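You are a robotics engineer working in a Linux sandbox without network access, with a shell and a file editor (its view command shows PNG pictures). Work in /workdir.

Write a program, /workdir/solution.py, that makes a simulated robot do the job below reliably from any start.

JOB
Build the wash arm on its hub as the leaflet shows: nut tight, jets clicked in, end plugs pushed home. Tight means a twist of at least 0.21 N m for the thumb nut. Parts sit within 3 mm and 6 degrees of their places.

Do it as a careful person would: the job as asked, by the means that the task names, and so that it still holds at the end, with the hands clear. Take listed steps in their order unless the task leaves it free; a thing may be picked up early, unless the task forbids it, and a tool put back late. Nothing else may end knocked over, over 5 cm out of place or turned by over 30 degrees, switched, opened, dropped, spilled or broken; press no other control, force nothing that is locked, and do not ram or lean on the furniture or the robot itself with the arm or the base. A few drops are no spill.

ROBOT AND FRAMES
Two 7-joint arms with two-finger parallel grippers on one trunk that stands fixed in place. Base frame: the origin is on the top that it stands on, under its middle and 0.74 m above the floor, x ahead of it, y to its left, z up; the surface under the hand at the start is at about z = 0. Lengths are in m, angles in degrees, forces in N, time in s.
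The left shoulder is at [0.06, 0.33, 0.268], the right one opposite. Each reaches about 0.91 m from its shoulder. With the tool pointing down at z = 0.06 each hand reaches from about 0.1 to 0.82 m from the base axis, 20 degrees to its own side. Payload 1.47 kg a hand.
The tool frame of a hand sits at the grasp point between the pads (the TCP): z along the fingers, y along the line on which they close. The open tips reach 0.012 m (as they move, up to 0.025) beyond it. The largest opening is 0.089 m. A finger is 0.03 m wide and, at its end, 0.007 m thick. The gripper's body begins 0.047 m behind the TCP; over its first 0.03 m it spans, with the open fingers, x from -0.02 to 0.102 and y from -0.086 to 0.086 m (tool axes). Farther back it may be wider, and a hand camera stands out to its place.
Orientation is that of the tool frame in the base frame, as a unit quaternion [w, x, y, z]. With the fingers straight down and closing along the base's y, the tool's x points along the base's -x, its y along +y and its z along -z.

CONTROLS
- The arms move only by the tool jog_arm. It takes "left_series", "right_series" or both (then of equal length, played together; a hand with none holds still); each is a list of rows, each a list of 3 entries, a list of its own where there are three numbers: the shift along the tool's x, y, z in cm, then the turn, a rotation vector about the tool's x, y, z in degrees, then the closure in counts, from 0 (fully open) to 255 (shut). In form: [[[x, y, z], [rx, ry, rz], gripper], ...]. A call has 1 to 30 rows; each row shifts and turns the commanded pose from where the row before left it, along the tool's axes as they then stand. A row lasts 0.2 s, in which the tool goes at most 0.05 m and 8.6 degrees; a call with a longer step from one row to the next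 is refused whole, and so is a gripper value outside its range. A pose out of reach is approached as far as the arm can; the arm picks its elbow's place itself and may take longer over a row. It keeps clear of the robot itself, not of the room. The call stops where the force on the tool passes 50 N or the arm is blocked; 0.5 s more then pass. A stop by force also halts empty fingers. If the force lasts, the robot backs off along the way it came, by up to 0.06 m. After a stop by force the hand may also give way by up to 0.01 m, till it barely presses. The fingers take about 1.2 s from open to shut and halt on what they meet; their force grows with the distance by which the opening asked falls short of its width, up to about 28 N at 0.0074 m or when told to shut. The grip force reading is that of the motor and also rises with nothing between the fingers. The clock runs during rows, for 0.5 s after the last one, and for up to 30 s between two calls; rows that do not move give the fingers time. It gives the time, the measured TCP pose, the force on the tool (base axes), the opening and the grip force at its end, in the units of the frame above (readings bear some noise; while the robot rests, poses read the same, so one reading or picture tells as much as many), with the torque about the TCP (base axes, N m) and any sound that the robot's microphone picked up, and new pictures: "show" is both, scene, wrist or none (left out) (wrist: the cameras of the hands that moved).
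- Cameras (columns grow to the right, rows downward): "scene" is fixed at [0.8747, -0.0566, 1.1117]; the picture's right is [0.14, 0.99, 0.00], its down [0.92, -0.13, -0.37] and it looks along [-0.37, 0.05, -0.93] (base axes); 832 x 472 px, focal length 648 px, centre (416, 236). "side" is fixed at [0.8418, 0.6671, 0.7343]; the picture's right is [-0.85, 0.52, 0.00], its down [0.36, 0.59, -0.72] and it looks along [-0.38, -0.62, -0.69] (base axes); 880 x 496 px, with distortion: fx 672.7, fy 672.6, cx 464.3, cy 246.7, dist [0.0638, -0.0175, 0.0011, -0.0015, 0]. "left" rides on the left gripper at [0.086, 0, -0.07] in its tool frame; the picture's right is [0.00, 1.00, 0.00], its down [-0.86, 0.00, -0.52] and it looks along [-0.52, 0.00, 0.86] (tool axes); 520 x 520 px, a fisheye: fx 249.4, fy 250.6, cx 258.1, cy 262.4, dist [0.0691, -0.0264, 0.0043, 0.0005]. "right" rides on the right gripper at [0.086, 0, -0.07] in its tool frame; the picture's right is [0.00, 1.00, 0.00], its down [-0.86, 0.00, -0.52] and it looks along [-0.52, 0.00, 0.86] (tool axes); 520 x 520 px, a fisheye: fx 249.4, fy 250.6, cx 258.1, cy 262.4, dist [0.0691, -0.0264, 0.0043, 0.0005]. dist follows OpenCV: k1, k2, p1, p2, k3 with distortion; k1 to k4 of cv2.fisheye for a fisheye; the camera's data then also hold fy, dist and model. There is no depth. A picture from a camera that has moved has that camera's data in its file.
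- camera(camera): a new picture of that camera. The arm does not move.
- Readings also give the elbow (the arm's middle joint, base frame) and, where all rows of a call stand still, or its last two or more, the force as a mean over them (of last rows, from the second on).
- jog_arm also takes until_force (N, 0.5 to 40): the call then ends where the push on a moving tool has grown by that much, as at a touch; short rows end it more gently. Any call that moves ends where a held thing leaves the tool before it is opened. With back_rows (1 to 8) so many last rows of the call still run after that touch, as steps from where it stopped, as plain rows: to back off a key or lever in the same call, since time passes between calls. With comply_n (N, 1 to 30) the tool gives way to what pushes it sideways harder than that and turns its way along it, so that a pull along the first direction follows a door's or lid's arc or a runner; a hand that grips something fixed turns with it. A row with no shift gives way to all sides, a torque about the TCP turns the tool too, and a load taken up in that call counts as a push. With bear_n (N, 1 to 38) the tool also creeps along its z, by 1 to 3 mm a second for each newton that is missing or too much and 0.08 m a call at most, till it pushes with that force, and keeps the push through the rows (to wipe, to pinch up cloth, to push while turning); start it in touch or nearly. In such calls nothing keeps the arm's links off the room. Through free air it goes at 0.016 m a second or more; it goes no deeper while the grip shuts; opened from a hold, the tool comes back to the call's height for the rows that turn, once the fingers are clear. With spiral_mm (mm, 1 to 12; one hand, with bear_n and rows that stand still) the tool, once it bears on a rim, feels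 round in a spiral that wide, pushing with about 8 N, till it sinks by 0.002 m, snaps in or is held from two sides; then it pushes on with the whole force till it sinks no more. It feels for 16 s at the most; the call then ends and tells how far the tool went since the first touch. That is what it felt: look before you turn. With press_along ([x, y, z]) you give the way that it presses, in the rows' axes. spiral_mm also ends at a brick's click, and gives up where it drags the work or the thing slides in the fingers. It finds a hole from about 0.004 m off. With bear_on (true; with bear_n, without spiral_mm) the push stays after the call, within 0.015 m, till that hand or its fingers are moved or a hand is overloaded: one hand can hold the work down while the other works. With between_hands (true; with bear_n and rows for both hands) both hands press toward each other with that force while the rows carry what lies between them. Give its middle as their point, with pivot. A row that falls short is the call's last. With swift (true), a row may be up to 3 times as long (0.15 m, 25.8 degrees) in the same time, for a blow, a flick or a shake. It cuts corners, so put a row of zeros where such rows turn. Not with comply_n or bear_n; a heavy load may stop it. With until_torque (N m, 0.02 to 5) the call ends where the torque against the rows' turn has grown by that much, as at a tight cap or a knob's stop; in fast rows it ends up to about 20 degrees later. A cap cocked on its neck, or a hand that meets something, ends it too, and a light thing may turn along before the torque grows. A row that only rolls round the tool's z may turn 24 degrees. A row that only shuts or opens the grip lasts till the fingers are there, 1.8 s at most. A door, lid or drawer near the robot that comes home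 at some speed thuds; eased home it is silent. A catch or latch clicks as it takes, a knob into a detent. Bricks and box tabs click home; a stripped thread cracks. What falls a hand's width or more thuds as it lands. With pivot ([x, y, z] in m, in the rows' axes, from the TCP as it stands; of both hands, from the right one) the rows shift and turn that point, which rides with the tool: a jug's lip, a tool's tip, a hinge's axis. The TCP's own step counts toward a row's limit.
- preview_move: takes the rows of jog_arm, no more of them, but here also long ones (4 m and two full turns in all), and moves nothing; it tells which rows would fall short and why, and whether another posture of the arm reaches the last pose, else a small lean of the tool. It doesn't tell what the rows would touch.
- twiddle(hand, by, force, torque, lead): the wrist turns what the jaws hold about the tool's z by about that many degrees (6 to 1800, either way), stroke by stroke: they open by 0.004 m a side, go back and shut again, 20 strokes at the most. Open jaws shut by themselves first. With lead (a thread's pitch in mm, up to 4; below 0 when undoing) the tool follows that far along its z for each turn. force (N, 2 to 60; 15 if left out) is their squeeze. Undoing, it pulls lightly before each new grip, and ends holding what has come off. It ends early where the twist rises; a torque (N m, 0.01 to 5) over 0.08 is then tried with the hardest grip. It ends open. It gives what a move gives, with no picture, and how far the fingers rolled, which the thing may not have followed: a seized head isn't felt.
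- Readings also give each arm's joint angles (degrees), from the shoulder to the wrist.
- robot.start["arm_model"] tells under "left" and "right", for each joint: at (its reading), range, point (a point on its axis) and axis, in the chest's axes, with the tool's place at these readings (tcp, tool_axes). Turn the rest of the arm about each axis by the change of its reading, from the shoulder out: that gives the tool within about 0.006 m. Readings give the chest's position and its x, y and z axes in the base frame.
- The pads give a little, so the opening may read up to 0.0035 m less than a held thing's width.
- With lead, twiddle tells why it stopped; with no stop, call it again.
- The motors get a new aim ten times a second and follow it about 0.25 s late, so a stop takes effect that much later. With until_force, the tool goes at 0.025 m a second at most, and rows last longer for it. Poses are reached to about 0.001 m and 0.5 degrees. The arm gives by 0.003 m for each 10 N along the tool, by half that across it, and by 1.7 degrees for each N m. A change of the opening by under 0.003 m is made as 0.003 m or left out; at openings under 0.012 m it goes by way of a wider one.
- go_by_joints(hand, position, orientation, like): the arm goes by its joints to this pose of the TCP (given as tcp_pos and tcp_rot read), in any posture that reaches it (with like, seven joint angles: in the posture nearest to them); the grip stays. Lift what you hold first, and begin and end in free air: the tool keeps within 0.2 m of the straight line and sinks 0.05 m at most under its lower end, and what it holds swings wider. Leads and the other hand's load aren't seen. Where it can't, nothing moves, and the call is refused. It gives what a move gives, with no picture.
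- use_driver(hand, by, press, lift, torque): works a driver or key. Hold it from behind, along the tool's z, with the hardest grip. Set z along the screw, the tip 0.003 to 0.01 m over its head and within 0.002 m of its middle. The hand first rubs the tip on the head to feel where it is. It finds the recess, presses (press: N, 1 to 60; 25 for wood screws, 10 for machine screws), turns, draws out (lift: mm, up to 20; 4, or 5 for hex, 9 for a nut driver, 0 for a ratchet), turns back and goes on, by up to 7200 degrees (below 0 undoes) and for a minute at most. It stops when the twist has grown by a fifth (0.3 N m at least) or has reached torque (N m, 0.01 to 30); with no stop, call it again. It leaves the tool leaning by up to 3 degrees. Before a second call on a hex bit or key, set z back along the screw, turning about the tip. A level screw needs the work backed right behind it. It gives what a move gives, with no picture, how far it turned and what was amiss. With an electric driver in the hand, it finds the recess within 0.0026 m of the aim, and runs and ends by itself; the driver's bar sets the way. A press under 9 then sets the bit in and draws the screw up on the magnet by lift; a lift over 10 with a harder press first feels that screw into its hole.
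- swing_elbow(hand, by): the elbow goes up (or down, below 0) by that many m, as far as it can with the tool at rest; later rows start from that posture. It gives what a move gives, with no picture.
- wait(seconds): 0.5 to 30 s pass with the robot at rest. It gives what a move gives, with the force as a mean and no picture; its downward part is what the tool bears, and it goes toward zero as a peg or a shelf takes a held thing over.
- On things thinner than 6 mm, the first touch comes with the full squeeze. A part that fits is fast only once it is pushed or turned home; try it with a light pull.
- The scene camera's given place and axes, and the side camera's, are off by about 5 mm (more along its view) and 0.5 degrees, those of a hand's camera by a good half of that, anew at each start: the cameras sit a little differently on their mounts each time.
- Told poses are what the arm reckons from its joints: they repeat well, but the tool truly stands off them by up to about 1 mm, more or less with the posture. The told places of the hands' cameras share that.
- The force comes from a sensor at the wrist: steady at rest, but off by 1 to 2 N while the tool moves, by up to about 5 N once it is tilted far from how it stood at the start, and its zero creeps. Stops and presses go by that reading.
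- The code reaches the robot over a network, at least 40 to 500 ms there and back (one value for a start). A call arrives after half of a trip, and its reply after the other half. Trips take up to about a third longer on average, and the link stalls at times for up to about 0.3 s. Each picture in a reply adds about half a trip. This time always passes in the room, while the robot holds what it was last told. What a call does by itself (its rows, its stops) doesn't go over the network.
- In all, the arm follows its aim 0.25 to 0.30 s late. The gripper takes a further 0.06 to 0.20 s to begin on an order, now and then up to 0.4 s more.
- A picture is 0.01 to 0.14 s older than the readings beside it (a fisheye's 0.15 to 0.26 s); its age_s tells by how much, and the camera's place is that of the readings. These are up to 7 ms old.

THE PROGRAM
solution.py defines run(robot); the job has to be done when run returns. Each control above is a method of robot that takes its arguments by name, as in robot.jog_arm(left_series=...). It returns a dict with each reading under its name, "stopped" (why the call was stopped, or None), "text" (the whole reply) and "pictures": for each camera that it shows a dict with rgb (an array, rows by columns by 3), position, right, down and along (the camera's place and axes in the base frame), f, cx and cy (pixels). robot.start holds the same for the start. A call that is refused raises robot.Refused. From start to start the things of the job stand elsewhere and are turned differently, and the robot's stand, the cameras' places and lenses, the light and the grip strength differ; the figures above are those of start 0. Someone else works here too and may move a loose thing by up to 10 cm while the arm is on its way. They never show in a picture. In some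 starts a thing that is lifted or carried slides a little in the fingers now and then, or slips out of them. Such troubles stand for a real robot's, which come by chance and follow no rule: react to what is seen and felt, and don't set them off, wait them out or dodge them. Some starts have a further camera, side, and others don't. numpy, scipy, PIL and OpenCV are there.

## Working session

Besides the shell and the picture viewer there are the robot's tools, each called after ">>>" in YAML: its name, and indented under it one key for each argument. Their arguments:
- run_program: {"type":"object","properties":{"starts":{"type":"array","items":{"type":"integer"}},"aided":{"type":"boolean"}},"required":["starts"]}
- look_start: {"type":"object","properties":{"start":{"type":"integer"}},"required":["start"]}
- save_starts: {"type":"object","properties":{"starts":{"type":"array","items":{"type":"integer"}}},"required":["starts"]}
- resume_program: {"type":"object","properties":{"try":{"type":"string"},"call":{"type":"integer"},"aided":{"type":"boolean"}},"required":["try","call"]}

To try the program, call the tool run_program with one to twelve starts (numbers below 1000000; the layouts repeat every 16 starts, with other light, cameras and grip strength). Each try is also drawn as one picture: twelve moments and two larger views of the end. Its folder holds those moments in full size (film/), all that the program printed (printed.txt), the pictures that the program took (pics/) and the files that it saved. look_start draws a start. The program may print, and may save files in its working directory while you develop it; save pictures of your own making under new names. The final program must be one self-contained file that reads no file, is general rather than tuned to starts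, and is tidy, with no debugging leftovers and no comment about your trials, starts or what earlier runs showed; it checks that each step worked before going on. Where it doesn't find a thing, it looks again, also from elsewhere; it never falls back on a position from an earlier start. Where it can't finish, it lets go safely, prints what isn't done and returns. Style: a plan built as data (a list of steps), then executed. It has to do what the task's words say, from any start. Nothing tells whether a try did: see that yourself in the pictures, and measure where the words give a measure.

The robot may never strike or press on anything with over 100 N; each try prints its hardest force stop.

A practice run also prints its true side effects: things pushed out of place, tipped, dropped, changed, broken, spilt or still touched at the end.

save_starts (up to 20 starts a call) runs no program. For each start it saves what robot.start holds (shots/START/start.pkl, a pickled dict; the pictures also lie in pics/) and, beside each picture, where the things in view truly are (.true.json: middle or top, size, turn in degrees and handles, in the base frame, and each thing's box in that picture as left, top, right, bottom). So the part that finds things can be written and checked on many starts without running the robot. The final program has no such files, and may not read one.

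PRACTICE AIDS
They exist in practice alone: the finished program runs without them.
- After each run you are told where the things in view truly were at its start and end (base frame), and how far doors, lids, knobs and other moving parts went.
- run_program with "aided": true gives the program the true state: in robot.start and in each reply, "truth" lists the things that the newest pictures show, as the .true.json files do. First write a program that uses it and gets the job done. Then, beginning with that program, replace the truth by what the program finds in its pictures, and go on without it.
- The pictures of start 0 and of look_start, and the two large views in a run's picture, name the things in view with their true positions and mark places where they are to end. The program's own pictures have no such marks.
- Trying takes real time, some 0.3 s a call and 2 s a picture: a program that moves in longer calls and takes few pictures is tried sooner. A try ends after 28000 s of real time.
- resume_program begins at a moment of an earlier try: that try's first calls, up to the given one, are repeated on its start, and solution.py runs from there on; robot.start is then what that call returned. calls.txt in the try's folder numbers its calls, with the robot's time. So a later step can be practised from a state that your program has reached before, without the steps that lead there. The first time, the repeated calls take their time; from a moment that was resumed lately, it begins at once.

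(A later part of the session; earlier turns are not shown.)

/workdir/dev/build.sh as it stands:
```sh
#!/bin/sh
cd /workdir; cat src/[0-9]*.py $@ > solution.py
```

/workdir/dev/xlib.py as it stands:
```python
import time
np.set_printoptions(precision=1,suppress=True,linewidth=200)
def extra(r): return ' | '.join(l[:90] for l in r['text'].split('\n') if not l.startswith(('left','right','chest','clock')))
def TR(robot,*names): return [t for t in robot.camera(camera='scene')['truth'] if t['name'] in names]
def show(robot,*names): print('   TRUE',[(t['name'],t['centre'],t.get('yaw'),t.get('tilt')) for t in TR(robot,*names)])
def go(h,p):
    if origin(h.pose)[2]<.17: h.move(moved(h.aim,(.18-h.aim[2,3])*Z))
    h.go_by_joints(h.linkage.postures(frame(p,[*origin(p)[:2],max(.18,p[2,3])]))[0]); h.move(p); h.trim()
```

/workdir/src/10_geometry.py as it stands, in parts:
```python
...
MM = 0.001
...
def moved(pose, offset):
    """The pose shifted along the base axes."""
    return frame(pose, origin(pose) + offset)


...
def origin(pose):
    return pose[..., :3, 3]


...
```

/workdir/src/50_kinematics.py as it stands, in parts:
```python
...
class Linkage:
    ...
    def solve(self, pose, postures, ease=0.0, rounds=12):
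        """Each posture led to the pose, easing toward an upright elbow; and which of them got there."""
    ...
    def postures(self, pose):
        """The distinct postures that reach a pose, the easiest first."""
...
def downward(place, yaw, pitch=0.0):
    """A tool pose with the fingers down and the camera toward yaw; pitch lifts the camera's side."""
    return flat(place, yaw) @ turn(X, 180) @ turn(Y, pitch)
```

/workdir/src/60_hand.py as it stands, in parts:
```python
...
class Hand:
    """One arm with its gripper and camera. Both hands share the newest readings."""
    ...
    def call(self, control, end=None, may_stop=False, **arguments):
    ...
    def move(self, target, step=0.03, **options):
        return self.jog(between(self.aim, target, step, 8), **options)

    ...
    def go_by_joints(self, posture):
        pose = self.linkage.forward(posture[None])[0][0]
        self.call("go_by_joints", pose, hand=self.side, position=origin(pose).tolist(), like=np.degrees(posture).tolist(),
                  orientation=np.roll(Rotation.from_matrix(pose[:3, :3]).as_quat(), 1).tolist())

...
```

View /workdir/tmp/a.png

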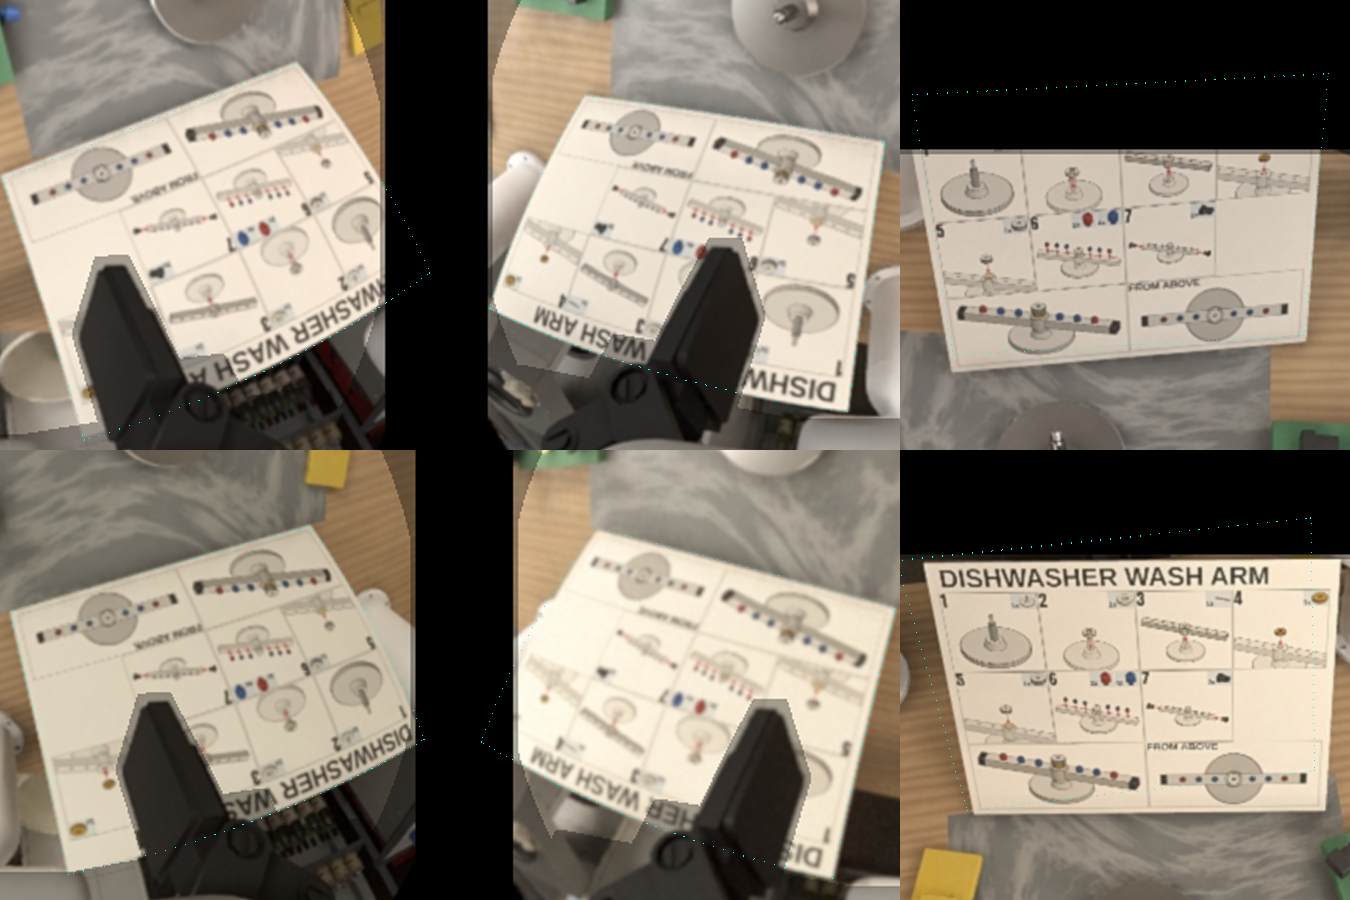

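```bash
cd /workdir; cat > dev/x5.py <<'E'
def run(robot):
    rd=dict(robot.start); L,R=Hand(robot,rd,'left'),Hand(robot,rd,'right'); k=L.linkage
    def sw(p,j3):
        q=k.postures(p)[:1]
        for _ in range(40):
            q[:,2]+=np.clip(np.radians(j3)-q[:,2],-.1,.1); q,ok=k.solve(p,q,rounds=4)
        return q[0]
    def P(s): print(s,np.degrees(L.posture),rd['left_elbow'],rd['clock'],extra(rd))
    for h in(L,R): h.go_by_joints(np.radians([20,-20,0,75,-90,88,0])); print(np.degrees(h.posture),origin(h.pose)/MM)
    robot.camera(camera='scene')
    for pl,j3 in(([.55,.42,.14],-40),([.45,.40,.14],-60),([.5,.1,.14],0),([.55,.42,.14],-25)):
        p=downward(pl,0); q=sw(p,j3); print('want',np.degrees(q)); L.go_by_joints(q); P('got')
        L.move(moved(L.aim,-.06*Z)); P('down'); L.move(moved(L.aim,.06*Z)); P('up')
    for by in(-.01,-.02,.05):
        L.call('swing_elbow',hand='left',by=by,may_stop=True); P(f'elbow {by}')
    L.go_by_joints(np.radians([20,-20,0,75,-90,88,0])); P('home')
E
dev/build.sh dev/xlib.py dev/x5.py
```

```text
(no output)
```

>>> run_program:
  starts: [38]
  aided: true

```text
start 38: the program ran to its end; ended at 34 s after 19 calls; force stops 0; side effects: none; picture: runs/016_start38/film.png
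truly, at the start (base frame, m): wash arm hub middle [0.454, -0.007, 0.047], turned 95.0 degrees; bearing ring middle [0.444, 0.258, 0.023], turned 100.0 degrees; wash arm middle [0.457, -0.294, 0.026], turned -116.0 degrees; end plug middle [0.386, 0.238, 0.029], turned -59.0 degrees; end plug middle [0.355, 0.385, 0.029], turned -25.0 degrees; brass spacer middle [0.374, 0.311, 0.022], turned -143.0 degrees; blue jet middle [0.538, 0.331, 0.021], turned 100.0 degrees; blue jet middle [0.489, 0.322, 0.021], turned 100.0 degrees; red jet middle [0.547, 0.281, 0.021], turned 100.0 degrees; blue jet middle [0.48, 0.371, 0.021], turned 100.0 degrees; blue jet middle [0.53, 0.38, 0.021], turned 100.0 degrees; red jet middle [0.498, 0.273, 0.021], turned 100.0 degrees; thumb nut middle [0.529, 0.428, 0.012], turned -8.0 degrees; green drying board middle [0.455, 0.316, 0.013], turned 100.0 degrees; yellow drying board middle [0.481, -0.263, 0.008], turned 75.0 degrees; blue saucer middle [0.38, 0.6, 0.018], turned 90.0 degrees
truly, at the end (base frame, m): wash arm hub middle [0.454, -0.007, 0.047], turned 95.0 degrees; bearing ring middle [0.444, 0.258, 0.023], turned 100.0 degrees; wash arm middle [0.457, -0.294, 0.026], turned -116.0 degrees; end plug middle [0.386, 0.238, 0.029], turned -59.0 degrees; end plug middle [0.355, 0.385, 0.029], turned -25.0 degrees; brass spacer middle [0.374, 0.311, 0.022], turned -143.0 degrees; blue jet middle [0.538, 0.331, 0.021], turned 100.0 degrees; blue jet middle [0.489, 0.322, 0.021], turned 100.0 degrees; red jet middle [0.547, 0.281, 0.021], turned 100.0 degrees; blue jet middle [0.48, 0.371, 0.021], turned 100.0 degrees; blue jet middle [0.53, 0.38, 0.021], turned 100.0 degrees; red jet middle [0.498, 0.273, 0.021], turned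 100.0 degrees; thumb nut middle [0.529, 0.428, 0.012], turned -8.0 degrees
[ 20.6 -19.9  -0.2  74.9 -90.3  88.3   0. ] [382.9 471.8 870. ]
[ 20.7 -20.   -0.4  74.8 -90.1  88.1  -0.2] [ 382.5 -472.3  870.4]
want [ 27.6  14.5 -40.  118.1  11.9  51.3 -19. ]
got [ 25.5  14.3 -37.8 117.9  11.   51.5 -18.6] [0.1751, 0.3111, 0.542] 10.5 
down [ 22.5  21.  -34.3 120.4  16.9  43.5 -22.6] [0.206, 0.3011, 0.5261] 11.7 
up [ 24.6  13.9 -36.8 118.1  10.5  51.3 -18.3] [0.1741, 0.3119, 0.5418] 12.9 
want [ 50.7 -13.4 -60.  139.6 -15.6  48.2   1.9]
got [ 47.8 -12.4 -57.1 139.8 -14.4  47.9   1.1] [0.0691, 0.3862, 0.5599] 14.4 
down [ 51.3   2.4 -61.2 143.2   3.3  35.7 -12.4] [0.1193, 0.3291, 0.5601] 15.6 
up [ 47.5 -12.4 -56.9 139.7 -14.4  48.    1. ] [0.0689, 0.3859, 0.5601] 16.8 
want [ 27.6  11.   -0.  118.7   0.   50.3  27.6]
got [ 27.1  11.2   0.7 118.4  -0.6  50.6  28.1] [0.1559, 0.2799, 0.545] 18.8 
down [ 26.8  17.1   0.8 121.5  -0.3  41.5  27.8] [0.1808, 0.268, 0.533] 20.0 
up [ 26.6  10.9   1.  118.8  -0.2  50.3  27.7] [0.1551, 0.281, 0.546] 21.2 
want [ 13.5  12.4 -25.  118.3   6.7  50.7 -15.3]
got [ 11.5  12.4 -22.8 118.1   6.2  50.7 -14.8] [0.172, 0.328, 0.5441] 23.7 
down [ 10.   18.6 -21.1 121.    9.9  42.1 -17.5] [0.2011, 0.3241, 0.53] 25.6 
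up [ 10.9  12.1 -22.3 118.2   5.9  50.8 -14.7] [0.17, 0.3291, 0.5438] 27.0 
elbow -0.01 [ 35.   16.5 -48.1 117.8  15.6  52.1 -21.7] [0.178, 0.295, 0.5389] 28.2 
elbow -0.02 [ 50.2  25.3 -66.1 116.9  28.3  55.7 -30.6] [0.189, 0.2499, 0.5238] 29.4 
elbow 0.05 [ 35.6  16.8 -48.8 117.7  15.9  52.2 -22. ] [0.179, 0.2939, 0.539] 30.5 
home [ 18.7 -19.8   0.6  75.  -89.4  87.6   0. ] [0.0119, 0.345, 0.5608] 34.1
```

```bash
cd /workdir; cat runs/016*/printed.txt
```

```text
[ 20.6 -19.9  -0.2  74.9 -90.3  88.3   0. ] [382.9 471.8 870. ]
[ 20.7 -20.   -0.4  74.8 -90.1  88.1  -0.2] [ 382.5 -472.3  870.4]
want [ 27.6  14.5 -40.  118.1  11.9  51.3 -19. ]
got [ 25.5  14.3 -37.8 117.9  11.   51.5 -18.6] [0.1751, 0.3111, 0.542] 10.5 
down [ 22.5  21.  -34.3 120.4  16.9  43.5 -22.6] [0.206, 0.3011, 0.5261] 11.7 
up [ 24.6  13.9 -36.8 118.1  10.5  51.3 -18.3] [0.1741, 0.3119, 0.5418] 12.9 
want [ 50.7 -13.4 -60.  139.6 -15.6  48.2   1.9]
got [ 47.8 -12.4 -57.1 139.8 -14.4  47.9   1.1] [0.0691, 0.3862, 0.5599] 14.4 
down [ 51.3   2.4 -61.2 143.2   3.3  35.7 -12.4] [0.1193, 0.3291, 0.5601] 15.6 
up [ 47.5 -12.4 -56.9 139.7 -14.4  48.    1. ] [0.0689, 0.3859, 0.5601] 16.8 
want [ 27.6  11.   -0.  118.7   0.   50.3  27.6]
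got [ 27.1  11.2   0.7 118.4  -0.6  50.6  28.1] [0.1559, 0.2799, 0.545] 18.8 
down [ 26.8  17.1   0.8 121.5  -0.3  41.5  27.8] [0.1808, 0.268, 0.533] 20.0 
up [ 26.6  10.9   1.  118.8  -0.2  50.3  27.7] [0.1551, 0.281, 0.546] 21.2 
want [ 13.5  12.4 -25.  118.3   6.7  50.7 -15.3]
got [ 11.5  12.4 -22.8 118.1   6.2  50.7 -14.8] [0.172, 0.328, 0.5441] 23.7 
down [ 10.   18.6 -21.1 121.    9.9  42.1 -17.5] [0.2011, 0.3241, 0.53] 25.6 
up [ 10.9  12.1 -22.3 118.2   5.9  50.8 -14.7] [0.17, 0.3291, 0.5438] 27.0 
elbow -0.01 [ 35.   16.5 -48.1 117.8  15.6  52.1 -21.7] [0.178, 0.295, 0.5389] 28.2 
elbow -0.02 [ 50.2  25.3 -66.1 116.9  28.3  55.7 -30.6] [0.189, 0.2499, 0.5238] 29.4 
elbow 0.05 [ 35.6  16.8 -48.8 117.7  15.9  52.2 -22. ] [0.179, 0.2939, 0.539] 30.5 
home [ 18.7 -19.8   0.6  75.  -89.4  87.6   0. ] [0.0119, 0.345, 0.5608] 34.1 
```

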